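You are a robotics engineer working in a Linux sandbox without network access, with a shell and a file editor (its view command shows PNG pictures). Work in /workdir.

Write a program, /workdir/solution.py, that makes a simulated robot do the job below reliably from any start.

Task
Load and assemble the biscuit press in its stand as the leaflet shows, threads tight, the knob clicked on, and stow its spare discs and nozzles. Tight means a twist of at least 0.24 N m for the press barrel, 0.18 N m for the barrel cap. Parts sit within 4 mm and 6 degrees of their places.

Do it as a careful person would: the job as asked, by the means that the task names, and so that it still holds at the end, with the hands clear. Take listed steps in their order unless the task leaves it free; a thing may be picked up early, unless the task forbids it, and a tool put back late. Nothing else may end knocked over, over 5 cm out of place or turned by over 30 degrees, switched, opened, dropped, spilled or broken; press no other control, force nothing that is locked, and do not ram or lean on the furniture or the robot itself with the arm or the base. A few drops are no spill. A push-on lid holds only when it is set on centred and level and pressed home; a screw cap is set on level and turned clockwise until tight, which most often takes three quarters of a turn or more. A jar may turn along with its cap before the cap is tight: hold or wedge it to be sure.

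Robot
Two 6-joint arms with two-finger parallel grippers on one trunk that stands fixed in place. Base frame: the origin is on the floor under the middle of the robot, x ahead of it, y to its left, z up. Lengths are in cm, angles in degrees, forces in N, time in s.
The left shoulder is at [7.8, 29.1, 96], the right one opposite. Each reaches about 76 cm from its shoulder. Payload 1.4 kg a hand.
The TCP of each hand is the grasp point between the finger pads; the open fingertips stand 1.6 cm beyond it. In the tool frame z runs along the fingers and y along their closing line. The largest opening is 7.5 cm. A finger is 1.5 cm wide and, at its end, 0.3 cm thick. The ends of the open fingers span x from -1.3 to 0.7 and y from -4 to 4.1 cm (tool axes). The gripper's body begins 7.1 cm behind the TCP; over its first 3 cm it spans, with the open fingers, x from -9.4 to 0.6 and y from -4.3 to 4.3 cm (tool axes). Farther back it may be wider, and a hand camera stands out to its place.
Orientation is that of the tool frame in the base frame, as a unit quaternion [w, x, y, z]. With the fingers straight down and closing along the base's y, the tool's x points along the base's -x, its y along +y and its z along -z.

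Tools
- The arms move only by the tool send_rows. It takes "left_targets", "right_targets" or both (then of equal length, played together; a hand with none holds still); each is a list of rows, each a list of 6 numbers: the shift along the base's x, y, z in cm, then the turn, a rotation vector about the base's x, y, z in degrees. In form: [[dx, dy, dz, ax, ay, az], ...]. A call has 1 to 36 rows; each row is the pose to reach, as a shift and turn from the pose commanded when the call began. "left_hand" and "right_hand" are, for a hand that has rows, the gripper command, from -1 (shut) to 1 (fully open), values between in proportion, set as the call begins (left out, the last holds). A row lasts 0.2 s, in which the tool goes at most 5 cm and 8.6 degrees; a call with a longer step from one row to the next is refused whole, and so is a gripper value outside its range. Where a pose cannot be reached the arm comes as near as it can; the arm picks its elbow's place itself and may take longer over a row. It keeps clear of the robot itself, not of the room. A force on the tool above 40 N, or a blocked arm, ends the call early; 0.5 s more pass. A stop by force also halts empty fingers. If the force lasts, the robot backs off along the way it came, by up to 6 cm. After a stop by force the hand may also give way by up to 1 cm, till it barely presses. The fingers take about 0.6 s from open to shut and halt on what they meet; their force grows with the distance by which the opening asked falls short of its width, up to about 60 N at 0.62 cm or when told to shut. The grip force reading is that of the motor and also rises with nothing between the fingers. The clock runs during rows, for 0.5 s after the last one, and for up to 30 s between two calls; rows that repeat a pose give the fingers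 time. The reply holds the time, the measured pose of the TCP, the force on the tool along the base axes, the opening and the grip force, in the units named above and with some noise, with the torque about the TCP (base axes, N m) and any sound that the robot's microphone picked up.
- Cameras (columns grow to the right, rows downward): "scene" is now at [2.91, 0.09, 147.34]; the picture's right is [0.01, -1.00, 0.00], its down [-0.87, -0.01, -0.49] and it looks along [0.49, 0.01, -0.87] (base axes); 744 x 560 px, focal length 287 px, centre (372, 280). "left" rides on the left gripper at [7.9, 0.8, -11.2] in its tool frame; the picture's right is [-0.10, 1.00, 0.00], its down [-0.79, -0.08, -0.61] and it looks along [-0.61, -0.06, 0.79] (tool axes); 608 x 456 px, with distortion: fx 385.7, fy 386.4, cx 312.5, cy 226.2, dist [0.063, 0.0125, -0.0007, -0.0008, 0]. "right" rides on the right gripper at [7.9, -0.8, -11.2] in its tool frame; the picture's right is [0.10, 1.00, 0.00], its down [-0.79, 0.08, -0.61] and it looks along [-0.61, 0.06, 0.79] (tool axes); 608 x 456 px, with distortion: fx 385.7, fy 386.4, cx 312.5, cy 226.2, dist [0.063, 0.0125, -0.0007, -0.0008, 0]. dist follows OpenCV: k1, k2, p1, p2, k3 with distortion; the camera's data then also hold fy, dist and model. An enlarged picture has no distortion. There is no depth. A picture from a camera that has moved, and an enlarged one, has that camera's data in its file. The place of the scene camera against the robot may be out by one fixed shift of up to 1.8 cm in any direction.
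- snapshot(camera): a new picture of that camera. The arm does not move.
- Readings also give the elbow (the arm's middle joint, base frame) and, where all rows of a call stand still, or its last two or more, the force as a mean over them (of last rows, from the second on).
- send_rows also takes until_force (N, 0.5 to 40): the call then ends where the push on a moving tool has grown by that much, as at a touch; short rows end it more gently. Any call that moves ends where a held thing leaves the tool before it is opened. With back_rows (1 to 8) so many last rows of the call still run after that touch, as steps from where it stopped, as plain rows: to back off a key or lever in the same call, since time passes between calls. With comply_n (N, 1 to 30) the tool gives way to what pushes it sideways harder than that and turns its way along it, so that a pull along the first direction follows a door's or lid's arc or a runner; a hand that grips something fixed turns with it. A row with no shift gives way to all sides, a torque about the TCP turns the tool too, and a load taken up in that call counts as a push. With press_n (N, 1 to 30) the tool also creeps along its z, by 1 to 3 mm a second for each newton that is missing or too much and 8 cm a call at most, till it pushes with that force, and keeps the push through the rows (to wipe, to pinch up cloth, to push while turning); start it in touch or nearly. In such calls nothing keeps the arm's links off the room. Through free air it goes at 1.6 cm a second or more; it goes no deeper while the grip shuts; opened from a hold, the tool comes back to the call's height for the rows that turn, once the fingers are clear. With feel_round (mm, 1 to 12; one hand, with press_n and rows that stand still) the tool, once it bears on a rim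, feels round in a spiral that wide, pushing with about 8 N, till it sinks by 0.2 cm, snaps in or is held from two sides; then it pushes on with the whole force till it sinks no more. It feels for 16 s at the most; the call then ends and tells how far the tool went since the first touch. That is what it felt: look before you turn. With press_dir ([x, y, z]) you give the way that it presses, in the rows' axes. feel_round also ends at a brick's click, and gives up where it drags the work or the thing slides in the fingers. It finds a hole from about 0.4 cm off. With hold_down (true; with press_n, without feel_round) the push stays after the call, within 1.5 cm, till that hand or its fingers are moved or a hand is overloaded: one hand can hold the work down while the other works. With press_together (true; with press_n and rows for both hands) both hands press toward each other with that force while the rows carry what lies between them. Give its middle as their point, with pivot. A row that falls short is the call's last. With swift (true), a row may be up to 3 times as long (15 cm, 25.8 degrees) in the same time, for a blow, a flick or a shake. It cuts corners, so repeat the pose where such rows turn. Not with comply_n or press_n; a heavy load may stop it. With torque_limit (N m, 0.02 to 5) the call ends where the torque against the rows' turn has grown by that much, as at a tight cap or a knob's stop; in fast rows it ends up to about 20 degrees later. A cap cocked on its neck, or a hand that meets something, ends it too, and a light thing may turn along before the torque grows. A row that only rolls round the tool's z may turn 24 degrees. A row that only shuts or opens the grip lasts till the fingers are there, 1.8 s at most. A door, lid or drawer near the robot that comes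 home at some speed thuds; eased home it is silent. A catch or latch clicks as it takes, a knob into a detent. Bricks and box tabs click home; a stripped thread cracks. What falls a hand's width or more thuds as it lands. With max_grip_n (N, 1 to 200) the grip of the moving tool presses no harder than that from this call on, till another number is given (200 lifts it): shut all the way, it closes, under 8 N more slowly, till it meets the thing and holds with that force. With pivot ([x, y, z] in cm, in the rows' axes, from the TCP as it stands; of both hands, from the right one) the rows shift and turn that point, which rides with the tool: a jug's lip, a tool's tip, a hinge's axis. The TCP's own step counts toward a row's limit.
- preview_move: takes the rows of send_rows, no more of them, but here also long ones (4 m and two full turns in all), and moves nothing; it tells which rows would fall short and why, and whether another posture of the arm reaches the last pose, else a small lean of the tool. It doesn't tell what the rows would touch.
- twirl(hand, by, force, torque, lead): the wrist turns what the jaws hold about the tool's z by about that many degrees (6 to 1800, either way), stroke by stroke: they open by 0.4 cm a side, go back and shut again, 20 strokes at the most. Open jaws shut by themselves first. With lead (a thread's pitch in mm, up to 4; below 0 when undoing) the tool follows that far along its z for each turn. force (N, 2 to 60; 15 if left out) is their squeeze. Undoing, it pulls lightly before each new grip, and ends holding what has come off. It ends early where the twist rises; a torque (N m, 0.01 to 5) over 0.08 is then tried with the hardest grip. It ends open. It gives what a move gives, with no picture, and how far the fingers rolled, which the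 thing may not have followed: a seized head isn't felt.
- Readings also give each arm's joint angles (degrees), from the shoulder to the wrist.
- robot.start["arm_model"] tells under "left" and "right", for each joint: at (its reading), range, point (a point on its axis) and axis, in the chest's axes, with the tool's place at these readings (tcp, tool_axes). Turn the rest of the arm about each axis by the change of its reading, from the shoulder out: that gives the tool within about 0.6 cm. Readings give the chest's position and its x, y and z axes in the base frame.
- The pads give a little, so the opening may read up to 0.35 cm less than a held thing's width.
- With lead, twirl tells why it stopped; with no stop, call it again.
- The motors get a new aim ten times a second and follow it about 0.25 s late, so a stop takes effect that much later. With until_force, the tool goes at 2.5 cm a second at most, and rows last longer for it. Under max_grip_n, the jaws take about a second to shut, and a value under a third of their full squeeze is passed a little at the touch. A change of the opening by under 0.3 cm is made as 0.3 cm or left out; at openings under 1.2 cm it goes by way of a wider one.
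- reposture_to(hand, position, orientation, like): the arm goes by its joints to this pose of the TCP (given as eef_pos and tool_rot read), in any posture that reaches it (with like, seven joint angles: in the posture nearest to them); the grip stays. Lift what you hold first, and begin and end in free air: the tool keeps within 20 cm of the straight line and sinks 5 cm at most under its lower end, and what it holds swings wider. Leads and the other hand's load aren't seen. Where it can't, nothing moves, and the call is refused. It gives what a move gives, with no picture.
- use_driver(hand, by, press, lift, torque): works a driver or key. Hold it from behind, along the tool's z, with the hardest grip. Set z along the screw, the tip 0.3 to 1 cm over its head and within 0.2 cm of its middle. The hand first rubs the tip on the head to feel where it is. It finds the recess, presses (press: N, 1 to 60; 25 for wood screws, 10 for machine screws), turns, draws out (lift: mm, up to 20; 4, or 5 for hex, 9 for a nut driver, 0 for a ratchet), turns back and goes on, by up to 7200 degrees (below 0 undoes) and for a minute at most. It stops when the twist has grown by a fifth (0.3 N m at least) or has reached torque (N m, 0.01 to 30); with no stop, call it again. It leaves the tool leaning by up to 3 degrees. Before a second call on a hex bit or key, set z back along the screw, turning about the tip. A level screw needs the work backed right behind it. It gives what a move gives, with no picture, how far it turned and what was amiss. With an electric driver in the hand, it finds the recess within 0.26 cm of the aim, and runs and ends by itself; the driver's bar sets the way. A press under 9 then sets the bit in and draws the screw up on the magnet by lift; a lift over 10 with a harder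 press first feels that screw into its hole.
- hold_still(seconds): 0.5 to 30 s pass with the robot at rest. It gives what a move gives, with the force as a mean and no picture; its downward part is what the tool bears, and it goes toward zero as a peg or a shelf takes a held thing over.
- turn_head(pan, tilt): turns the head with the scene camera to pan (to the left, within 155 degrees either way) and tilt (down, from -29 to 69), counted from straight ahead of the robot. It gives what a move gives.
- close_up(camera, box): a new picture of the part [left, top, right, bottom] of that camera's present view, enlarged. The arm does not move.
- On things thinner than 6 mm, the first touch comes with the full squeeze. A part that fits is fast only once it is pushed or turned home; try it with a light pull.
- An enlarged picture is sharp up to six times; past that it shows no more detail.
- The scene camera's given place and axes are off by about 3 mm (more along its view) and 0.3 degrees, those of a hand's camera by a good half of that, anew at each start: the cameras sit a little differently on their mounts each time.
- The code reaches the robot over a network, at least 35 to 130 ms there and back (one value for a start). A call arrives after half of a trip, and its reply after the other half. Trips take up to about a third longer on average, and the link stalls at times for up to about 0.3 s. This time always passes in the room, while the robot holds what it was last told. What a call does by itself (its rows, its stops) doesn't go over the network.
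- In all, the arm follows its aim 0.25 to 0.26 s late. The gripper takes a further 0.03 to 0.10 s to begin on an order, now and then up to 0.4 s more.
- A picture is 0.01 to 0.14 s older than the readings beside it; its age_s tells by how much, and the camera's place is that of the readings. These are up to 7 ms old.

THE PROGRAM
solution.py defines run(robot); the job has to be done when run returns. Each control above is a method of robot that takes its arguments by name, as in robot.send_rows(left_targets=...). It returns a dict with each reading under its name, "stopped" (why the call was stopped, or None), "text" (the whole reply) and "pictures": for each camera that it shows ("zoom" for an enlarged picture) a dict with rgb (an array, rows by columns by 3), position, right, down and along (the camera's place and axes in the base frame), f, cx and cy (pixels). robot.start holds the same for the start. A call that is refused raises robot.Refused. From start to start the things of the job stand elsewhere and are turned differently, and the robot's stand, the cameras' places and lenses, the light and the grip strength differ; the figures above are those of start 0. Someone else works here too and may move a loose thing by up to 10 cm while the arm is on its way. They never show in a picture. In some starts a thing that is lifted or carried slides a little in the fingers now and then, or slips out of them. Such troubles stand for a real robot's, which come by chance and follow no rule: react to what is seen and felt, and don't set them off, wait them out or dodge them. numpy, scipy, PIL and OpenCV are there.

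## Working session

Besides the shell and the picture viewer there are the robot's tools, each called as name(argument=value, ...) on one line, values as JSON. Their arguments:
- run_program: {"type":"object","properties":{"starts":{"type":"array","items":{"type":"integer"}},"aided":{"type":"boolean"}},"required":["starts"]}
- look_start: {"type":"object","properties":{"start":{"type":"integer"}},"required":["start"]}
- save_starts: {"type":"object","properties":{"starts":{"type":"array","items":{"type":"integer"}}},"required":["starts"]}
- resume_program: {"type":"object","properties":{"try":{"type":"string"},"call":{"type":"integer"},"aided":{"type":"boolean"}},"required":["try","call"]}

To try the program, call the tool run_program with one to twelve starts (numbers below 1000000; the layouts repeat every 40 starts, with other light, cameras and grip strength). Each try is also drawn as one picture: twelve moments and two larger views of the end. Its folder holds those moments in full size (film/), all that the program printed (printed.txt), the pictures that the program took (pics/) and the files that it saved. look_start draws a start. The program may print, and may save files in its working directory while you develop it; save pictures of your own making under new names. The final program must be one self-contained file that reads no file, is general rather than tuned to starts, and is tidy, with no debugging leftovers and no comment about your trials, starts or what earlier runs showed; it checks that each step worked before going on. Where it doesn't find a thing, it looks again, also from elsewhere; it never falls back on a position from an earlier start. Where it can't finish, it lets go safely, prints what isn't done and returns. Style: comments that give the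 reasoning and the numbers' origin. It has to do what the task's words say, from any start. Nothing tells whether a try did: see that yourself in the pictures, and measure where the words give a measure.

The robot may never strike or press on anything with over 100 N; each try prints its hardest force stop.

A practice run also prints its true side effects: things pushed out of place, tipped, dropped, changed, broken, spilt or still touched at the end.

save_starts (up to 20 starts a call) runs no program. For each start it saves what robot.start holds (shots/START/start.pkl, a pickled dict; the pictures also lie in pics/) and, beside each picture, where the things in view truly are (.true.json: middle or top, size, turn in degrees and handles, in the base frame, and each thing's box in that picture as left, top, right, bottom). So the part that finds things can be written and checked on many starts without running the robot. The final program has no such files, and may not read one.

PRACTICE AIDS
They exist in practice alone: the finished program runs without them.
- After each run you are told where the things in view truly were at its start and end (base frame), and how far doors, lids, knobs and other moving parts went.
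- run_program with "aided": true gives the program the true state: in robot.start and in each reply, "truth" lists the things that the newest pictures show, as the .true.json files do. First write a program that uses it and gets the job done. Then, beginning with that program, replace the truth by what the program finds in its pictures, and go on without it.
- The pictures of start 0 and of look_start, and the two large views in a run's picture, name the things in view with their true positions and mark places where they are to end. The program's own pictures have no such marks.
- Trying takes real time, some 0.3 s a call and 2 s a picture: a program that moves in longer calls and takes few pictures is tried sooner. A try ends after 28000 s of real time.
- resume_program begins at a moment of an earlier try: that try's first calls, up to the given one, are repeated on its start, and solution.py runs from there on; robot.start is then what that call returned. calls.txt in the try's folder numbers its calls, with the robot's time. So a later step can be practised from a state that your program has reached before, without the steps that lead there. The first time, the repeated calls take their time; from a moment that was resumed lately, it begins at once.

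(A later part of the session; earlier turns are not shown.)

```bash
cd /workdir && cat src/c_vision.py src/d_parts.py
```

```text
# ---------------------------------------------------------------------------
# Vision. A part's model is projected into a picture and moved until its edges
# lie on edges of the picture that have the right colours on both sides.
# ---------------------------------------------------------------------------

# Hue as (log R/G, log B/G) less that of the table top, which takes out the light's and the
# camera's cast; then the spread toward grey, where glare and shade move it, and across that.
GREY = (0.11, 0.03)
HUES = {
    "table": ((0.0, 0.0), 0.05, 0.05),
    "wood": ((0.32, -0.32), 0.145, 0.06),
    "grey": ((0.09, 0.04), 0.07, 0.06),
    "white": ((0.12, 0.01), 0.06, 0.06),
    "glass": ((0.08, 0.04), 0.07, 0.05),
    "steel": ((0.02, 0.0), 0.13, 0.10),
    "teal": ((-0.78, 0.06), 0.33, 0.09),
    "red": ((1.05, -0.1), 0.38, 0.18),
    "dough": ((0.23, -0.5), 0.15, 0.065),
    "veiled": ((0.195, -0.33), 0.14, 0.035),        # dough, bare or behind the barrel's wall
    "yellow": ((0.27, -1.15), 0.35, 0.12),
    "blue": ((-0.26, 0.48), 0.24, 0.11),
}


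def camera_pose(shot):
    axes = np.array([shot["right"], shot["down"], shot["along"]]).T
    return pose(shot["position"], Rotation.from_matrix(axes).as_matrix())


class Picture:
    def __init__(self, shot, table_hue=None, shrink=1):
        self.shot, self.pose = shot, camera_pose(shot)
        self.focal = np.array([shot["f"], shot.get("fy", shot["f"])]) / shrink
        self.centre = np.array([shot["cx"], shot["cy"]]) / shrink - 0.5     # pixel indices count from its middle
        self.dist = np.array(shot.get("dist", np.zeros(5)), float)
        rgb = cv2.resize(np.asarray(shot["rgb"], np.float32), None, fx=1 / shrink, fy=1 / shrink, interpolation=cv2.INTER_AREA)
        self.rgb = cv2.GaussianBlur(rgb, (0, 0), 0.8)
        self.size = np.array(self.rgb.shape[1::-1])
        logs = np.log(self.rgb + 6)
        hue = logs[..., [0, 2]] - logs[..., [1]]
        self.table_hue, table_light = self.balance(hue, logs[..., 1], table_hue)
        self.hue, self.light = hue - self.table_hue, logs[..., 1] - table_light
        self.maps, self.shrunk = {}, {1: self}

    @staticmethod
    def balance(hue, light, guess):
        """Hue and brightness of the table top: the pale green nearest to the guess, or the greenest one."""
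        bright = light[::4, ::4] > np.percentile(light[::4, ::4], 90) - 0.8
        hue, light = hue[::4, ::4][bright], light[::4, ::4][bright]
        if guess is None:
            counts, edges, _ = np.histogram2d(*hue.T, bins=64, range=[(-0.32, 0.32)] * 2)
            counts = cv2.GaussianBlur(counts, (0, 0), 1.5)
            modes = np.argwhere((counts == cv2.dilate(counts, np.ones((5, 5)))) & (counts > 0.06 * counts.max()))
            guess = edges[modes[np.argmin(modes @ (2, 1))]] + 0.005
        for _ in range(4):
            weight = np.exp(-0.5 * ((hue - guess) ** 2).sum(1) / 0.025 ** 2) + 1e-9
            guess = weight @ hue / weight.sum()
        return guess.astype(np.float32), float(weight @ light / weight.sum())

    def coarse(self, body):
        """This picture shrunk until the body is some 50 pixels across, for searching."""
        radius = np.ptp(body.corners, axis=0).max() / 2 * self.focal[0] / norm(body.pose[:3, 3] - self.pose[:3, 3])
        shrink = 4 if radius > 110 else 2 if radius > 45 else 1
        if shrink not in self.shrunk:
            self.shrunk[shrink] = Picture(self.shot, self.table_hue, shrink)
        self.shrunk[shrink].pose = self.pose
        return self.shrunk[shrink]

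    def likeness(self, material):
        """How well each pixel's colour suits a material, from 0 to 1."""
        if material not in self.maps:
            if material == "black":
                like = np.clip((-0.3 - self.light) / 0.3, 0, 1) * (norm(self.hue - (0.17, 0.07), axis=2) < 0.3)
            elif material == "mirror":      # polished steel takes on any colour that is near it
                like = 0.6 + 0.4 * self.likeness("steel")
            elif material == "thread":      # white ridges on clear plastic: lighter than all that is near them
                lighter = cv2.GaussianBlur(self.light, (0, 0), 1) - cv2.GaussianBlur(self.light, (0, 0), 9)
                like = np.clip(lighter / 0.1, 0, 1) * (norm(self.hue - HUES["white"][0], axis=2) < 0.15)
            else:
                mean, along, across = HUES[material]
                a = unit(np.subtract(mean, GREY))
                off = (self.hue - np.float32(mean)) @ np.float32([a / along, [a[1] / across, -a[0] / across]]).T
                like = np.exp(-(off ** 2).sum(2) ** 2 / 16)
                if norm(mean) < 0.2:        # as neutral as the black fingers, but far brighter
                    like *= np.clip((self.light + (1.3 if material == "steel" else 0.9)) / 0.3, 0, 1)
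                else:                       # deep shade has no hue to go by
                    like = np.maximum(like, 0.5 * np.clip((-1.1 - self.light) / 0.4, 0, 1))
                if material == "white":
                    like *= np.clip(0.7 + self.light * 1.2, 0.7, 1)
            self.maps[material] = like.astype(np.float32)
        return self.maps[material]

    def project(self, points):
        """Pixels of points given in the camera's frame."""
        x, y = (points[..., :2] / np.maximum(points[..., 2:], 0.5)).T
        k1, k2, p1, p2, k3 = self.dist
        r2 = np.minimum(x * x + y * y, 2)
        scale = 1 + r2 * (k1 + r2 * (k2 + r2 * k3))
        return np.array([x * scale + 2 * p1 * x * y + p2 * (r2 + 2 * x * x),
                         y * scale + 2 * p2 * x * y + p1 * (r2 + 2 * y * y)]).T * self.focal + self.centre

    def pixel(self, points):
        return self.project(apply(inv(self.pose), points))

    def rays(self, pixels):
        """Unit rays through pixels, in the camera's frame."""
        flat = (np.array(pixels, float).reshape(-1, 1, 2) - self.centre) / self.focal
        flat = cv2.undistortPoints(flat, np.eye(3), self.dist)[:, 0]
        return unit(np.c_[flat, np.ones(len(flat))])

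    def at_height(self, pixels, z):
        rays = self.rays(pixels) @ self.pose[:3, :3].T
        return self.pose[:3, 3] + rays * (z - self.pose[2, 3]) / np.minimum(rays[:, 2:], -0.05)


def sample(image, pixels):
    pixels = np.ascontiguousarray(pixels, np.float32)
    return cv2.remap(image, pixels, None, cv2.INTER_LINEAR, borderMode=cv2.BORDER_REPLICATE)


def spread(shift, turn):
    """A pose's covariance from standard deviations of its shift (cm) and turn (degrees)."""
    return np.diag(np.r_[np.ones(3) * shift, np.ones(3) * turn] ** 2)


EXACT = spread(1e-3, 1e-3)


class Body:
    """A shape at a pose. A held one rides with the camera, so the camera's error does not move it."""

    def __init__(self, solids, T, held=False):
        self.solids, self.pose, self.held = solids, T, held
        self.corners = np.vstack([solid.corners for solid in solids])


def cast(placed, rays):
    """For rays from the camera and (solids, pose in the camera's frame) pairs:
    the distance, the pair's index, the material and the normal of the nearest hit."""
    depth, owner = np.full(len(rays), np.inf), np.full(len(rays), -1)
    material, normal = np.full(len(rays), "", "U8"), np.zeros((len(rays), 3))
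    for index, (solids, T) in enumerate(placed):
        eye, local = inv(T)[:3, 3], rays @ T[:3, :3]
        for solid in solids:
            to_middle = solid.middle - eye
            near = np.flatnonzero(to_middle @ to_middle - (local @ to_middle) ** 2 < solid.radius ** 2)
            if len(near):
                distance, facing = solid.hit(eye, local[near])
                wins = distance < depth[near]
                near = near[wins]
                depth[near], owner[near], material[near] = distance[wins], index, solid.material
                normal[near] = facing[wins] @ T[:3, :3].T
    return depth, owner, material, normal


class Outline:
    """The visible edge points of the first placed body, with the material on either side of each."""

    def __init__(self, picture, placed, most=600):
        solids, T = placed[0]
        spacing = max(4 * norm(T[:3, 3]) / picture.focal[0], 0.12)
        points, tangents, smooth = edge_samples(solids, inv(T)[:3, 3], spacing)
        points, tangents = apply(T, points), tangents @ T[:3, :3].T
        pixels = picture.project(points)
        keep = (points[:, 2] > 3) & (pixels > 5).all(1) & (pixels < picture.size - 6).all(1)
        self.framed = keep.mean()
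        points, tangents, smooth, pixels = points[keep], tangents[keep], smooth[keep], pixels[keep]
        across = unit(np.cross(points, tangents))
        normals = unit(picture.project(points + 0.01 * across) - pixels)
        along = unit(picture.project(points + 0.01 * tangents) - pixels)
        normals = unit(normals - along * (normals * along).sum(1, keepdims=True))

        # One ray to each point tells whether it is in sight; one to either side what borders on it.
        reach, offset = norm(points, axis=1), 1.6 / picture.focal[0]
        rays = unit(np.vstack([unit(points) + side * offset * across for side in (-1, 1, 0)]))
        depth, owner, material, facing = (a.reshape(3, len(points), *a.shape[1:]) for a in cast(placed, rays))
        in_sight = depth[2] > reach - 0.08
        covered = (depth[:2] < reach - np.where(owner[:2] == 0, np.where(smooth, 2.0, 0.8), 0.15)).any(0)
        own = (owner[:2] == 0) & (depth[:2] < reach + 0.8)
        crease = ((facing[0] * facing[1]).sum(1) < 0.7) | ~own.all(0) | (material[0] != material[1])
        keep = np.flatnonzero(in_sight & ~covered & own.any(0) & crease)
        self.length = len(keep) * spacing
        keep = keep[np.linspace(0, len(keep) - 1, min(most, len(keep))).astype(int)]
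        self.points, self.pixels, self.normals, self.material = points[keep], pixels[keep], normals[keep], material[:2, keep]
        # A mere change of shading is a weaker clue than a change of colour.
        self.weight = np.where(self.material[0] == self.material[1], 0.4, 1.0)

    def colour_match(self, picture, pixels):
        """How well the colours beside the given places (points x trials x 2) suit each edge point."""
        match = np.ones(pixels.shape[:2], np.float32)
        for first, second in set(zip(*self.material)):
            rows = (self.material[0] == first) & (self.material[1] == second)
            for side, this, other in ((-1, first, second), (1, second, first)):
                beside = pixels[rows] + 2.2 * side * self.normals[rows, None]
                if this and (this, other) != ("glass", "thread"):
                    match[rows] *= 0.15 + 0.85 * sample(picture.likeness(this), beside)
                elif other not in ("mirror", "glass"):
                    match[rows] *= 1 - 0.7 * sample(picture.likeness(other), beside)
        return match

    def contrast(self, picture, pixels):
        """Strength of the picture's edge across the outline at the given places; 1 is a faint edge."""
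        n = self.normals[:, None]
        t = n[..., ::-1] * (1, -1)
        step = sum(sample(picture.rgb, pixels + 0.7 * n + k * t) - sample(picture.rgb, pixels - 0.7 * n + k * t)
                   for k in (-1.5, 0, 1.5))
        return norm(step, axis=2) / (0.1 * sample(picture.rgb, pixels).mean(2) + 5)

    def candidates(self, picture, window):
        """Up to three edges of the picture along each point's normal: their offsets and merits."""
        offsets = np.arange(-window, window + 0.1, 0.5)
        pixels = self.pixels[:, None] + offsets[:, None] * self.normals[:, None]
        strength = self.contrast(picture, pixels)
        before, here, after = strength[:, :-2], strength[:, 1:-1], strength[:, 2:]
        merit = ((here > before) & (here >= after)) * here ** 2 / (1 + here ** 2) * self.colour_match(picture, pixels[:, 1:-1])
        exact = offsets[1:-1] + 0.25 * (before - after) / np.minimum(before - 2 * here + after, -1e-6)
        best = np.argsort(-merit, axis=1)[:, :3]
        return np.take_along_axis(exact, best, 1), np.take_along_axis(merit, best, 1)

    def best_shift(self, picture, radius):
        """The shift of the whole outline (pixels) at which it suits the picture best, and how well."""
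        shift = np.zeros(2)
        for span, pitch in ((radius, max(2.5, radius / 20)), (2, 1.0)):
            grid = np.arange(-span, span + 0.1, pitch)
            shifts = shift + np.stack(np.meshgrid(grid, grid), -1).reshape(-1, 2)
            pixels = self.pixels[:, None] + shifts
            strength = self.contrast(picture, pixels) ** 2
            merit = self.weight @ (strength / (1 + strength) * self.colour_match(picture, pixels))
            shift = shifts[np.argmax(merit)]
        return shift, merit.max() / self.weight.sum()


class Fit:
    """The most likely poses of a body and of the camera, given a picture and how sure both were before.
    score: the share of the body's visible outline that the picture bears out; evenness: how the outline's worse half
    compares with that; seen: the outline's length in cm; framed: the share of the body that lies within the picture."""

    def __init__(self, picture, body, covariance, others, camera_covariance=EXACT):
        self.picture, self.body, self.others, self.start = picture, body, others, (picture.pose, body.pose)
        self.prior = self.information = np.linalg.inv(block_diag(camera_covariance, covariance))
        self.state, self.score, self.evenness, self.seen, self.framed = np.zeros(12), 0.0, 0.0, 0.0, 0.0

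    @property
    def camera(self):
        return nudged(self.start[0], self.state[:6])

    @property
    def camera_covariance(self):
        return np.linalg.inv(self.information)[:6, :6]

    @property
    def pose(self):
        return nudged(self.start[1], self.state[6:])

    def placed(self):
        views = inv(self.camera), inv(self.start[0])
        return [(b.solids, views[b.held] @ T) for b, T in [(self.body, self.pose)] + [(b, b.pose) for b in self.others]]

    def jacobian(self, picture, P, directions):
        """Pixels that each point moves along its direction for a unit change of the state."""
        R = self.camera[:3, :3]
        pull = picture.focal[0] / P[:, 2:] * np.c_[directions, -(directions * P[:, :2]).sum(1) / P[:, 2]]
        arms = P, P - apply(inv(self.camera), self.pose[:3, 3])
        camera, body = (np.c_[pull @ R.T, np.radians(np.cross(arm, pull) @ R.T)] for arm in arms)
        return np.c_[-camera, body]

    def slide(self, reach):
        """Slides the whole outline up to reach (cm) across the picture to where it suits best."""
        picture = self.picture.coarse(self.body)
        outline = Outline(picture, self.placed(), 110)
        if len(outline.points) >= 8:
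            shift, self.score = outline.best_shift(picture, reach * picture.focal[0] / outline.points[:, 2].mean())
            J = np.array([self.jacobian(picture, outline.points, np.tile(d, (len(outline.points), 1))).mean(0) for d in np.eye(2)])
            self.state += np.linalg.solve(self.prior + J.T @ J, J.T @ shift - self.prior @ self.state)
        return self

    def refine(self):
        coarse = self.picture.coarse(self.body)
        for picture, window, widths in ((coarse, 8, (4, 3, 2, 1.5)), (coarse, 4, (2, 1.5, 1)),
                                        (self.picture, 6, (3, 2, 1.5, 1)), (self.picture, 3, (1, 0.7, 0.7, 0.6))):
            outline = Outline(picture, self.placed())
            self.score, self.seen, self.framed = 0.0, outline.length, outline.framed
            if len(outline.points) < 8:
                break
            J, change = self.jacobian(picture, outline.points, outline.normals), np.zeros(12)
            offsets, merits = outline.candidates(picture, window)
            for width in widths:
                vote = merits * np.exp(-0.5 * ((offsets - (J @ change)[:, None]) / width) ** 2)
                share = vote / (vote.sum(1, keepdims=True) + 0.15)
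                trust = share.sum(1) * outline.weight / max(width, 1.0) ** 2
                target = (share * offsets).sum(1) / (share.sum(1) + 1e-9)
                self.information = self.prior + J.T @ (J * trust[:, None])
                change = np.linalg.solve(self.information, J.T @ (trust * target) - self.prior @ self.state)
            self.state += change
            support = (merits * (np.abs(offsets - (J @ change)[:, None]) < 1.3)).max(1)
            self.score = support @ outline.weight / outline.weight.sum()
            centred = outline.pixels - outline.pixels.mean(0)
            halves = np.array_split(np.argsort(centred @ np.linalg.svd(centred, full_matrices=False)[2][0]), 2)
            self.evenness = min(np.average(support[half], weights=outline.weight[half]) for half in halves) / (self.score + 1e-6)
        self.score *= np.sqrt(self.colour_share(0))
        return self

    def colour_share(self, index):
        """How well the colours suit the body within its outline (index 0), or bare table around it (index -1)."""
        placed = self.placed()
        pixels = self.picture.project(apply(placed[0][1], self.body.corners))
        margin = 0.2 * np.ptp(pixels, axis=0) * (index < 0)
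        low, high = np.clip([pixels.min(0) - margin, pixels.max(0) + margin], 0, self.picture.size - 1)
        grid = np.stack(np.meshgrid(*np.linspace(low, high, 22).T), -1).reshape(-1, 2)
        _, owner, material, _ = cast(placed, self.picture.rays(grid))
        like = [sample(self.picture.likeness(m or "table"), grid[None, (owner == index) & (material == m)])[0]
                for m in set(material[owner == index]) - {"glass", "thread"}]
        return np.concatenate(like + [np.full(12, 0.6)]).mean()     # a few pixels alone tell little

# ---------------------------------------------------------------------------
# The things of the job. Sizes are measured from enlarged camera pictures. A
# part's z axis points up as it sits in the press; its origin is at its foot.
# ---------------------------------------------------------------------------

BOARD = 2.2     # the stand's top face, above the table
SOCKET, SLOTS, PEGS = (-5.8, 0), ((2.5, 2.4), (2.5, -2.4)), ((8.3, 2.4), (8.3, -2.4))
PEDESTAL, BLOCK_SLOTS = (-3.8, 0), ((3.5, 2.2), (3.5, -2.2))
DISC_RADIUS = 2.2


def slot_walls(x, y, floor):
    return [wall for side in (-1, 1) for wall in (
        block("wood", (x, y + side * 0.55, floor + 0.8), (5.4, 0.4, 1.6)),
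        block("wood", (x + side * 2.465, y, floor + 0.8), (0.47, 0.7, 1.6)))]


def stand_solids():
    hexagon = dict(bore=2.87, at=SOCKET, sides=6, bore_sides=6)
    solids = [block("wood", (0, 0, BOARD - 0.9), (20.96, 9.5, 1.8)),
              turned("wood", BOARD, BOARD + 0.6, 3.52, edges="b", **hexagon),
              turned("grey", BOARD + 0.6, BOARD + 0.62, 3.52, edges="t", **hexagon)]
    for slot, peg in zip(SLOTS, PEGS):
        solids += slot_walls(*slot, BOARD) + [turned("wood", BOARD, BOARD + 0.8, 0.83, at=peg),
                                              turned("wood", BOARD + 0.8, BOARD + 1.17, 0.83, 0.55, at=peg, edges="ft")]
    return solids


def block_solids():
    return [block("wood", (0, 0, 0.6), (14, 8, 1.2)), turned("wood", 1.2, 2.2, 1.3, at=PEDESTAL, edges=""),
            *slot_walls(*BLOCK_SLOTS[0], 1.2), *slot_walls(*BLOCK_SLOTS[1], 1.2)]


def finger_solids(opening):
    """Both fingers and the gripper's body, in the tool frame. A finger is a tapering plate,
    given by z, front edge, back edge and thickness of five sections."""
    sections = ((1.6, 0.68, -0.69, 0.15), (-1.09, 0.57, -2.68, 0.74), (-2.56, 0.72, -3.56, 1.16),
                (-4.52, 0.7, -4.77, 2.01), (-6.2, 0.7, -6.5, 2.4))
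    solids = [block("black", (-4.3, 0, -9), (10.4, 18, 5.8))]
    solids[0].lines = []
    for side in (-1, 1):
        corners = np.array([[(x, side * (opening / 2 + 0.04 + y), z) for x, y in ((front, thick), (back, 0), (front, 0), (back, 0.5 * thick))]
                            for z, front, back, thick in sections])
        for k in range(4):
            solids.append(hull("black", corners[k:k + 2].reshape(-1, 3)))
            # The edges that stand out against the table as the hand's camera sees them.
            solids[-1].lines = [corners[k:k + 2, 0]] * (k < 3) + [corners[k:k + 2, 1]] * (k < 2) + [corners[0, 1:3]] * (k == 0)
    return solids


class Part(Body):
    """colour: the material to search for, and mark: its height on the part.
    grip: height on the axis that the pads close on; reach: how far the fingertips go past that point.
    width: the opening there; squeeze: the grip force in N; give: how much less the opening may read.
    period: the turn about z after which the part looks the same (0 if it is round)."""

    def __init__(self, name, solids, colour, mark, grip=0.0, reach=0.0, width=0.0, squeeze=25, give=0.4, period=0, two_sided=False):
        super().__init__(solids, None)
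        self.name, self.colour, self.mark, self.period, self.two_sided = name, colour, mark, period, two_sided
        self.grip, self.reach, self.width, self.squeeze, self.give = grip, reach, width, squeeze, give
        self.height, self.radius = self.corners[:, 2].max(), norm(self.corners[:, :2], axis=1).max()
        self.laid_out = pose()      # how it lies on the table at the start
        self.carrier = None         # what it lies on, if that is not the table
        self.seat = None            # its pose in the stand's frame, once it is in place
        self.not_at = []            # places where a close look did not find it
        self.done = False           # whether its step of the leaflet is finished

    @property
    def middle(self):
        return apply(self.pose, Z * self.height / 2)

    @property
    def tilt(self):
        return angle(self.pose[:3, 2], Z)


def make_parts():
    def disc(colour):
        return Part(f"{colour} disc", [turned(colour, 0, 0.4, DISC_RADIUS - 0.02)], colour, 0.4, 0.2, 0.2, 4.4, two_sided=True)

    def nozzle(name):
        return Part(name, [turned("mirror", 0, 1.29, 1.25, edges="bf"), turned("mirror", 1.29, 3.8, 1.25, 0.55, bore=0.44, edges="ft"),
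                           turned("black", 3.7, 3.78, 0.44, edges="")], "steel", 2.6, 0.9, 0.55, 2.5)

    parts = [
        Part("stand", stand_solids(), "wood", BOARD, period=360),
        Part("drying block", block_solids(), "wood", 1.2, period=360),
        Part("saucer", [turned("white", 0, 1.1, 2.8, 4.2, bore=2.6, edges="t")], "white", 0.8),
        Part("ring", [turned("teal", 0, 0.4, 2.8, bore=1.8, sides=6), turned("teal", 0.4, 1.6, 2.8, bore=2.3, sides=6)],
             "teal", 1.2, 1.3, 0.35, 5.6, period=60),
        Part("cap", [turned("teal", 0, 1.5, 2.7, bore=0.48)], "teal", 1.2, 0.9, 0.6, 5.4),
        Part("barrel", [turned("glass", 0.01, 10, 2.2, bore=2.0, edges="f"), turned("teal", 1.3, 2.0, 2.23, bore=2.15, edges="bt"),
                        *(turned("thread", *ends, 2.28, bore=2.16, edges="bt") for ends in ((0, 0.57), (9.5, 9.95)))],
             "teal", 1.65, 8.6, 1.0, 4.4),
        # Soft food keeps a dent from about 7 N on, and a light grip comes out 2 to 3 N harder than asked.
        Part("dough", [turned("dough", 0, 1.2, 1.67, 1.75, edges="bf"), turned("dough", 1.2, 3.65, 1.75, edges="f"),
                       turned("dough", 3.65, 4.85, 1.75, 1.67, edges="ft")],
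             "dough", 3.5, 3.3, 0.8, 3.5, squeeze=3, give=1.0, two_sided=True),
        Part("plunger", [turned("white", 0, 0.67, 1.9), turned("mirror", 0.67, 9.07, 0.4, edges="ft"),
                         turned("mirror", 9.07, 9.2, 0.4, 0.28, edges="t")], "white", 0.6, 8.0, 1.2, 0.8),
        Part("knob", [turned("white", 0, 1.57, 1.0, 1.1, edges="bf"), turned("white", 1.57, 2.55, 1.8),
                      turned("white", 2.55, 2.9, 1.8, 1.55, edges="ft")], "white", 2.5, 2.1, 0.8, 3.6),
        disc("red"), disc("blue"), disc("yellow"), nozzle("first nozzle"), nozzle("second nozzle")]
    parts = {part.name: part for part in parts}
    parts["barrel"].laid_out, parts["dough"].laid_out = resting_poses(parts["barrel"])[1], pose(0.4 * Z)
    for name in ("saucer", "red disc", "blue disc", "yellow disc"):     # found by way of the dough and the drying block
        parts[name].laid_out = None
        parts["dough" if name == "saucer" else name].carrier = parts["saucer" if name == "saucer" else "drying block"]
    return parts


def on_edge(x, y, floor):
    """A disc standing in a slot that runs along x."""
    return pose((x, y + 0.2, floor + DISC_RADIUS), about(0, 90))


def resting_poses(part):
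    """The ways a round part can lie on a flat top at the origin: one for each long edge of its profile."""
    radii = part.corners[:, 0] if part.period else norm(part.corners[:, :2], axis=1)
    profile = np.c_[np.r_[radii, -radii], np.tile(part.corners[:, 2], 2)].round(3)
    outline, poses = ConvexHull(profile), []
    lengths = norm(np.diff(profile[outline.simplices], axis=1)[:, 0], axis=1)
    for length, (out, up, offset) in sorted(zip(lengths, outline.equations), key=lambda edge: -edge[0]):
        if out > -1e-6 and length > 0.9 and not (part.two_sided and up > 0.99):
            R = about(1, np.degrees(np.arctan2(out, -up)))
            if all(angle(R[:, 2], T[:3, 2]) > 8 for T in poses):
                poses.append(pose((-R[0, 2] * part.mark, 0, -offset), R))
    return sorted(poses, key=lambda T: -T[2, 2])
```

```bash
cd /workdir && cat src/e_arm.py src/f_plan.py
```

```text
# ---------------------------------------------------------------------------
# Arms. Moves are planned in joint angles, because the joints' friction and the
# errors of their readings both belong to single joints.
# ---------------------------------------------------------------------------

# Link lengths and joint ranges as robot.start["arm_model"] gives them.
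UPPER_ARM, FOREARM, WRIST, HAND = 26.4, np.array([24.5, 0, 6]), 7.4, np.array([4.4, 0, 16.63])
LOWEST = np.array([-148, -88, 2, -88, 2, -118.0])
HIGHEST = np.array([173, 118, 175, 88, 178, 118.0])
DOWN = np.diag([-1.0, 1, -1])
PARKED = np.array([-45, 0, 95, 80, 90, 0.0])    # swung outward, clear of the head camera's view of the table
# Friction makes each joint stop this many degrees short of its aim, moving up and moving down.
DRAG = np.array([[0.35, 1.55, 0.75, 1.2, 1.05, 0.85], [0.35, 1.75, 1.45, 1.15, 1.05, 0.85]])
STIFFNESS = np.array([1.4, 1.4, 1.4, 0.42, 0.175, 0.175])       # N m for each degree that a joint trails its aim
FULL_OPENING = 7.5
TIP = np.array([0, 0, 1.6])     # midway between the fingertips' ends, in the tool frame


class Failure(Exception):
    """A step did not work out."""


class Stopped(Failure):
    """The robot ended a move early."""


class Link:
    """The robot, with its latest readings at hand."""

    def __init__(self, robot):
        self.robot, self.reading = robot, dict(robot.start)

    def call(self, control, **arguments):
        try:
            reply = getattr(self.robot, control)(**arguments)
        except self.robot.Refused as refusal:
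            raise Failure(f"the robot refused a call: {refusal}") from refusal
        self.reading.update(reply)
        return reply


class Arm:
    def __init__(self, link, name):
        self.link, self.name, self.side = link, name, 1 if name == "right" else -1
        self.base = np.array(link.reading["chest position"]) + (6, -30 * self.side, 0)
        self.aim, self.drag = self.joints, DRAG.copy()
        shot, q = link.reading["pictures"][name], self.read("tool_rot")
        self.mount = inv(pose(self.read("eef_pos"), Rotation.from_quat(np.roll(q, -1)).as_matrix())) @ camera_pose(shot)
        self.mount_doubt = spread(0.16, 0.15)
        # What the readings miss: an offset for each joint, a shift of the whole arm against the
        # head camera, and a small remainder that holds only near the posture of the last picture.
        self.error = np.zeros(15)
        self.doubt = np.diag(np.r_[[2.5] * 6, [1.0] * 3, [0.15] * 3, [0.3] * 3] ** 2)
        self.looked_from = self.joints
        self.load, self.hold = None, None       # the part in the hand, and its pose in the tool frame
        self.taken_from, self.held_width = None, 0.0

    def read(self, key):
        return np.array(self.link.reading[f"{self.name}_{key}"], float)

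    @property
    def joints(self):
        return np.delete(self.read("joint angles"), 2)

    @property
    def opening(self):
        return float(self.read("opening"))

    @property
    def touches(self):
        """Whether the hand bears on something. In free air the upward force reads within 1.2 N of zero."""
        return self.read("contact_force")[2] > 1.6

    def chain(self, q):
        """Elbow, wrist and tool pose for joint angles (or an array of them), taken at face value."""
        q0, q1, q2, q3, q4, q5 = np.moveaxis(q, -1, 0)
        turret = about(2, self.side * q0)
        elbow = self.base + turret @ (2 * X) + turret @ about(1, q1) @ (UPPER_ARM * Z)
        wrist = elbow + turret @ about(1, q1 + q2 - 90) @ FOREARM
        pitch = turret @ about(1, q1 + q2 + q3 - 180)
        R = pitch @ about(0, self.side * (90 - q4)) @ about(2, -self.side * q5) @ DOWN
        return elbow, wrist, pose(wrist - pitch @ (WRIST * Z) + R @ HAND, R)

    def tool(self, q=None, error=None):
        """Where the tool truly is at these readings."""
        q, error = self.joints if q is None else q, self.error if error is None else error
        return nudged(self.chain(q + error[:6])[2], np.r_[error[6:9], 0, 0, 0] + error[9:])

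    def solve(self, T):
        """The readings at which the tool truly is at T (NaN out of reach); undoes tool()."""
        T = nudged(T, -np.r_[self.error[6:9], 0, 0, 0] - self.error[9:])
        x, y, z = np.moveaxis(T[..., :3, 3] - T[..., :3, :3] @ HAND - self.base, -1, 0)
        azimuth = np.degrees(np.arctan2(y, x))
        M = about(2, -azimuth) @ T[..., :3, :3] @ DOWN
        pitch, roll = np.arctan2(M[..., 0, 2], M[..., 2, 2]), np.arctan2(M[..., 1, 0], M[..., 1, 1])
        out, up = np.hypot(x, y) - 2 + WRIST * np.sin(pitch), z + WRIST * np.cos(pitch)
        span, forearm = np.hypot(out, up), norm(FOREARM)
        with np.errstate(invalid="ignore"):
            q1 = np.arctan2(out, up) - np.arccos((UPPER_ARM ** 2 + span ** 2 - forearm ** 2) / (2 * UPPER_ARM * span))
            q2 = np.arccos((span ** 2 - UPPER_ARM ** 2 - forearm ** 2) / (2 * UPPER_ARM * forearm))
        q2 = q2 + np.arctan2(FOREARM[2], FOREARM[0])
        q4 = np.pi / 2 + self.side * np.arcsin(np.clip(M[..., 1, 2], -1, 1))
        q = [self.side * np.radians(azimuth), q1, q2, pitch + np.pi - q1 - q2, q4, -self.side * roll]
        return np.degrees(np.stack(q, -1)) - self.error[:6]

    # -- learning the errors from pictures --

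    def camera(self):
        """The hand camera's pose, its covariance, and how the pose depends on the errors."""
        kept = np.exp(-norm((self.joints - self.looked_from) / (40, 40, 40, 60, 60, 120)))
        fade = np.r_[np.ones(9), np.full(6, kept)]
        self.error, self.doubt = self.error * fade, self.doubt * np.outer(fade, fade)
        self.doubt[9:, 9:] += spread(0.15, 0.3) * (1 - kept ** 2) + spread(0.02, 0.04)
        self.looked_from = self.joints
        T = self.tool() @ self.mount
        H = np.array([step_between(T, self.tool(error=self.error + 0.01 * e) @ self.mount) for e in np.eye(15)]).T * 100
        return T, H @ self.doubt @ H.T, H

    def learn(self, expected, found, found_covariance):
        T, covariance, H = expected
        gain = self.doubt @ H.T @ np.linalg.inv(covariance)
        self.error = self.error + gain @ step_between(T, found)
        self.doubt = self.doubt - gain @ (covariance - found_covariance) @ gain.T

    # -- moving --

    def play(self, aims, opening=None, **options):
        """Sends joint aims as rows, with more rows between them where a step would be too long."""
        if opening is not None:
            options[f"{self.name}_hand"] = float(np.clip(2 * opening / FULL_OPENING - 1, -1, 1))
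        rows, last = [], self.aim
        for aim in aims:
            tenths = self.chain(np.linspace(last, aim, 11))[2]
            steps = np.array([step_between(a, b) for a, b in zip(tenths, tenths[1:])]) * 10
            count = int(max(norm(steps[:, :3], axis=1).max() / 4.5, norm(steps[:, 3:], axis=1).max() / 8)) + 1
            rows += list(np.linspace(last, aim, count + 1)[1:])
            last = aim
        for first in range(0, len(rows), 36):
            start, batch = self.chain(self.aim)[2], np.array(rows[first:first + 36])
            targets = [step_between(start, T).tolist() for T in self.chain(batch)[2]]
            reply = self.link.call("send_rows", **{f"{self.name}_targets": targets}, **options)
            self.aim = batch[-1]
            if reply["stopped"]:
                self.reset_aim()
                raise Stopped(f"the {self.name} arm was stopped: {reply['stopped']}")
        return reply

    def reset_aim(self):
        """Rows count from the commanded pose, which a stop leaves a little uncertain; this commands a known one."""
        self.aim = self.joints
        T = self.chain(self.aim)[2]
        with suppress(Failure):
            self.link.call("reposture_to", hand=self.name, position=T[:3, 3].tolist(), like=self.read("joint angles").tolist(),
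                           orientation=np.roll(Rotation.from_matrix(T[:3, :3]).as_quat(), 1).tolist())

    def lead(self, direction):
        """How far ahead of the joints the aim has to be for them to move that way."""
        return np.where(direction > 0, self.drag[0], self.drag[1]) * np.sign(direction)

    def rest(self, q):
        """The aim in the middle of the friction's dead band, where the joints stick firmly at q."""
        return q + (self.drag[0] - self.drag[1]) / 2

    def strain(self, q, force):
        """How far the aim has to lie beyond the joint angles q for the TCP to push with a force."""
        levers = np.degrees(self.chain(q + 0.01 * np.eye(6))[2][:, :3, 3] - self.chain(q)[2][:3, 3])       # in metres
        return levers @ force / STIFFNESS

    def hardest_push(self, q):
        """The downward force at which the aim leads the TCP by 13 cm; not much later the arm counts as blocked."""
        return 13 * 20 / norm((self.chain(q + self.strain(q, -20 * Z))[2] - self.chain(q)[2])[:3, 3])

    def bear_down(self, path, force, **options):
        """Takes the joints from the first point of a path through the others, pushing straight down, and keeps the push."""
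        aims = [q + self.lead(np.sign(q - before)) + self.strain(q, -force * Z) for before, q in zip(path, path[1:])]
        return self.play(aims + aims[-1:] * 2, **options)

    def follow(self, path, **options):
        """Takes the joints through a path, each led by its drag in the direction that it moves.
        What the joints miss at its end corrects the drag for the next move, unless something holds them up."""
        aims, at, way = [], self.joints, np.zeros(6)
        for q in path:
            moving = np.abs(q - at) > 0.06
            way = np.where(moving, np.sign(q - at), way)
            lead = np.where(way == 0, self.rest(np.zeros(6)), self.lead(way))
            if not aims:
                aims.append(at + lead)
            at = np.where(moving, q, at)
            aims.append(at + lead)
        reply = self.play(aims + [aims[-1]] * 2 + [self.rest(at)], **options)
        if not self.touches:
            short = np.clip((at - self.joints) * way, -0.4, 0.4)
            self.drag = np.clip(self.drag + 0.6 * short * np.array([way > 0, way < 0]), 0.4 * DRAG, 1.3 * DRAG + 0.3)
        return reply

    def line(self, T, pitch=1.5, **options):
        """Takes the tool straight to T, by pitch (cm) a row."""
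        start = self.tool()
        step = step_between(start, T)
        count = int(max(norm(step[:3]) / pitch, norm(step[3:]) / 5)) + 1
        path = self.solve(np.array([nudged(start, step * (k + 1) / count) for k in range(count)]))
        if np.isnan(path).any():
            raise Failure(f"the {self.name} arm cannot reach that far")
        return self.follow(path, **options)

    def by_wrist(self, q, point, goal):
        """q with the wrist's joints changed so that a point of the tool comes over goal, at much the same height."""
        def place(joints):
            return apply(self.tool(joints), point) * (1, 1, 0.6)
        J = np.array([place(q + e) - place(q) for e in np.eye(6)[3:]]).T
        miss = np.r_[goal[:2] - place(q)[:2], 0]
        return q + np.r_[0, 0, 0, np.linalg.solve(J.T @ J + np.diag([0.002, 0.002, 0.02]), J.T @ miss)]

    def settle(self, T, point=TIP, tolerance=(0.06, 0.12)):
        """Creeps up on T until a point of the tool is within tolerance, sideways and in height. The big joints
        move in jerks of a millimetre or two, so the last bit is left to the wrist."""
        goal = apply(T, point)
        for _ in range(7):
            miss = goal - apply(self.tool(), point)
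            if norm(miss[:2]) > 0.3 or abs(miss[2]) > tolerance[1] or norm(step_between(self.tool(), T)[3:]) > 1.2:
                self.line(T)
            elif norm(miss[:2]) > tolerance[0]:
                self.follow([self.by_wrist(self.joints, point, goal)])
            else:
                return
        if norm(goal - apply(self.tool(), point)) > 0.8:
            self.reset_aim()
            raise Failure(f"the {self.name} hand does not get where it should")

    def set_fingers(self, opening, force=200):
        self.play([self.aim] * (7 if opening == 0 else 3), opening, max_grip_n=force)

# ---------------------------------------------------------------------------
# Planning: how to hold a part, and how to get there without touching anything.
# ---------------------------------------------------------------------------

# Balls (x, y, z, radius) that cover the hand in the tool frame, with a margin on all but the fingers.
FINGER_BALLS = np.array([(0.55, 0.14, 1.45, 0.16), (-0.6, 0.14, 1.45, 0.16), (0.45, 0.2, 0.6, 0.25), (-1.2, 0.2, 0.6, 0.25),
                         (0.35, 0.3, -0.6, 0.35), (-2.0, 0.3, -0.6, 0.35), (0.1, 0.7, -2.4, 0.7), (-2.8, 0.6, -2.4, 0.7),
                         (-0.3, 1.1, -4.8, 1.1), (-2.4, 1.0, -4.8, 1.1), (-4.5, 0.9, -4.8, 1.1)])
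HAND_BALLS = np.array([(x, y, -8.9, 2.6) for x in (-7.7, -4.4, -1.1) for y in (-2.8, 0, 2.8)]
                      + [(x, y, -7.4, 1.0) for x in (-9.2, 0.4) for y in (-4.2, 4.2)]
                      + [(-4.4, 0, -13, 4.5), (-4.4, 0, -18, 5.0), (8.4, 0, -12.2, 2.9), (5.2, 0, -13, 1.8), (2, 0, -13.3, 1.8)])
# The robot's mounting plate overhangs the table. Its front edge, underside and top, as preview_move shows them:
PLATE_EDGE, PLATE_BOTTOM, PLATE_TOP = 16.0, 79.5, 85.5
LEAN = 0.5      # the leaflets lean back by this much for each cm of height


def drawn_up(tool, height):
    """A tool pose raised by so much: straight up or, near the robot, along the fingers and out from under its plate."""
    along = tool[..., :3, 2] / np.minimum(tool[..., 2:3, 2], -0.7)
    return pose(height * np.where(tool[..., :1, 3] < PLATE_EDGE + 8, along, Z)) @ tool


def past_plate(eyes, points):
    """By how much lines of sight from above pass the front edge of the robot's plate."""
    to_eyes = eyes - points
    return points[..., 0] + to_eyes[..., 0] * (PLATE_TOP - points[..., 2]) / np.maximum(to_eyes[..., 2], 1) - PLATE_EDGE


def hand_balls(opening):
    fingers = FINGER_BALLS + (0, opening / 2, 0, 0)
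    return np.vstack([fingers, fingers * (1, -1, 1, 1), HAND_BALLS])


def load_balls(part, hold):
    """Balls round the corners of a part that sits at pose hold in the tool frame."""
    corners = np.vstack([solid.corners[::2] for solid in part.solids] + [Z * part.height / 2])
    return np.c_[apply(hold, corners), np.full(len(corners), 0.05)]


def arm_balls(arm, q, balls):
    """Centres and radii of the hand's balls and of three round the forearm, at each set of joint angles."""
    elbow, wrist, _ = arm.chain(q + arm.error[:6])
    links = np.stack([wrist + share * (elbow - wrist) for share in (0, 0.3, 0.6)], 1) + arm.error[6:9]
    centres = np.concatenate([apply(arm.tool(q), balls[:, :3]), links], 1)
    return centres.reshape(-1, 3), np.tile(np.r_[balls[:, 3], 5.5, 5, 5], len(q))


def gaps_to(body, centres, radii):
    """How far each ball is from a body; only roughly if that is more than 3 cm."""
    local = apply(inv(body.pose), centres)
    gaps = norm(np.maximum(np.maximum(body.corners.min(0) - local, local - body.corners.max(0)), 0), axis=1) - radii
    near = np.flatnonzero(gaps < 3)
    if len(near):
        exact = np.min([(local[near] @ s.planes[:, :3].T - s.planes[:, 3]).max(1) for s in body.solids], axis=0)
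        gaps[near] = np.maximum(exact - radii[near], np.where(gaps[near] > -radii[near], gaps[near], -np.inf))
    return gaps


class Room:
    """Everything a hand has to keep clear of."""
    CELL, CORNER, SHAPE = 0.5, np.array([5.0, -75.0]), (190, 320)       # a map of the table top

    def __init__(self, parts):
        self.parts, self.table = parts, None
        self.backdrop = np.full(self.SHAPE, 50.0)       # distance to the foot of the leaflets and the wall
        self.bare = np.zeros(self.SHAPE)                # distance to the nearest spot that is not bare table
        self.beyond = np.zeros(self.SHAPE)              # distance beyond the table's edge
        self.busy = {}                                  # balls round an arm that stays at its work, by arm

    def look_up(self, chart, xy):
        cells = ((xy - self.CORNER) / self.CELL + 0.5).astype(int)
        return chart[np.clip(cells[..., 0], 0, self.SHAPE[0] - 1), np.clip(cells[..., 1], 0, self.SHAPE[1] - 1)]

    def bodies(self, *left_out):
        return [p for p in self.parts.values() if p.pose is not None and not p.held and p not in left_out]

    def clearance(self, arm, q, balls, bodies):
        """The least gap between the arm, at each set of joint angles, and the room."""
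        centres, radii = arm_balls(arm, q, balls)
        height = centres[:, 2] - self.table
        gaps = np.minimum(height, self.look_up(self.backdrop, centres[:, :2] - np.outer(LEAN * height, (1, 0)))) - radii
        for body in bodies:
            gaps = np.minimum(gaps, gaps_to(body, centres, radii))
        for other in self.busy.keys() - {arm}:
            gaps = np.minimum(gaps, (cdist(centres, self.busy[other][0]) - self.busy[other][1]).min(1) - radii)
        gaps = gaps.reshape(len(q), -1).min(1)
        # The robot keeps 0.5 cm between the hand and its own plate and shoulder, and judges that by the joints' aims.
        for joints in (q + DRAG[0] * (0, 1, 1, 0, 0, 0), q + arm.error[:6]):
            own = apply(arm.chain(joints)[2], balls[:, :3])
            to_plate = np.hypot(np.maximum(own[..., 0] - PLATE_EDGE, 0), own[..., 2] - own[..., 2].clip(PLATE_BOTTOM, PLATE_TOP))
            own = own - arm.base
            to_shoulder = np.hypot(np.maximum(norm(own[..., :2], axis=-1) - 6.3, 0), own[..., 2] - own[..., 2].clip(-10, 2))
            gaps = np.minimum(gaps, ((np.minimum(to_plate, to_shoulder) - balls[:, 3]).min(1) - 0.6) / 2)
        return gaps

    def cost(self, arm, poses, balls, bodies, margin=0.6):
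        """How awkward each tool pose is: inf if out of reach or colliding, else from 0 up."""
        q = arm.solve(poses.reshape(-1, 4, 4))
        slack = np.nan_to_num(np.minimum(q - LOWEST, HIGHEST - q), nan=-1.0)
        slack[:, 2] -= 22       # near full stretch the elbow has to turn far for the smallest move
        cost, fine = np.full(len(q), np.inf), slack.min(1) > 3
        if fine.any():
            gap = self.clearance(arm, q[fine], balls, bodies)
            low = apply(poses.reshape(-1, 4, 4)[fine], HAND_BALLS[:, :3])[..., 2] - HAND_BALLS[:, 3] - self.table
            cost[fine] = (np.where(gap > 0, 0, np.inf) + (np.clip(1 - gap / margin, 0, 1)) ** 2
                          + np.clip(1 - low.min(1) / 4, 0, 1) * 2      # things of other jobs are up to 4 cm high
                          + (np.clip(1 - slack[fine] / (15, 15, 30, 12, 15, 15), 0, 1) ** 2).sum(1) * 2)
        return cost.reshape(poses.shape[:-2])

    def route(self, arm, goal, balls, bodies):
        """Joint angles that lead to goal clear of the room: straight, or over one or two points higher up."""
        start, scale = arm.joints, np.array([1, 1, 0.8, 0.5, 0.4, 0.25])
        at_ends = self.clearance(arm, np.array([start, goal]), balls, bodies)

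        def passable(points):
            q = np.vstack([np.linspace(a, b, int(np.abs((b - a) * scale).max() / 1.5) + 2) for a, b in zip(points, points[1:])])
            way = np.r_[0, np.cumsum(norm(np.diff(arm.chain(q)[2][:, :3, 3], axis=0), axis=1))]
            needed = np.minimum(1.5, np.minimum(at_ends[0] + 0.25 * way, at_ends[1] + 0.25 * (way[-1] - way)) - 0.2)
            return (self.clearance(arm, q, balls, bodies) > needed).all()

        if passable([start, goal]):
            return [goal]
        random = np.random.default_rng(0)
        for size in (0.5, 1, 2):
            shares = random.uniform(-0.1, 1.1, (60, 1)).clip(0, 1)
            vias = start + shares * (goal - start) + size * random.normal((0, -10, -2, 4, 0, 0), (7, 8, 10, 12, 8, 14), (60, 6))
            vias = np.vstack([vias] + [arm.solve(lifted(arm.tool(q), size * h)) for q in (start, goal) for h in (4, 7, 10)])
            vias = vias[((vias > LOWEST + (2, 2, 22, 2, 2, 2)) & (vias < HIGHEST - 2)).all(1)]
            vias = vias[self.clearance(arm, vias, balls, bodies) > 1.5] if len(vias) else vias
            firsts = [v for v in vias if passable([start, v, v])]
            options = [[v] for v in firsts] + [[v, w] for v in firsts[-12:] for w in vias[-12:]]
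            options.sort(key=lambda o: norm(np.diff([start, *o, goal], axis=0) * scale, axis=1).sum() + 10 * len(o))
            for option in options:
                if passable([start, *option, goal]):
                    return [*option, goal]
        return None


def rim_grips(part, tilt, heights=None):
    """Tool poses in a part's frame that close across its axis, tilted about the closing line by up to so
    many degrees from straight down its axis. Returns them, a cost that prefers deep grips, and the opening."""
    R = about(2, 90) @ about(1, np.arange(-tilt, tilt + 1, 7.5)) @ DOWN        # closing along x, across the ring's flats
    grips, costs = [], []
    for height in heights or [part.grip]:
        for share in (1, 0.6, 0.3) if part.reach > 0.5 and height == part.grip else (1,):
            # The pads widen backward, so the middle of a deep grip lies behind the TCP.
            grips.append(pose(Z * height + R @ (np.array([0.3, 0, 1]) * part.reach * share - TIP), R))
            costs.append(np.full(len(R), 3 * (1 - share) + (height != part.grip)))
    return np.concatenate(grips), np.concatenate(costs), part.width


def face_grips(disc):
    """Tool poses in a disc's frame that pinch it by its faces, the tips 0.3 cm short of its centre."""
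    R = np.array([about(1, -90) @ about(2, turn) for turn in (90, -90)])
    return pose(Z * disc.grip - R @ (TIP + 0.3 * Z), R), np.zeros(2), disc.height


def likenesses(part):
    """The turns after which a part is the same: about its axis and, if it is two-sided, end over end."""
    spins = upright((0, 0, 0), np.arange(0, 360, part.period or 10))
    return np.concatenate([spins, spins @ pose(Z * part.height, about(0, 180))]) if part.two_sided else spins
```

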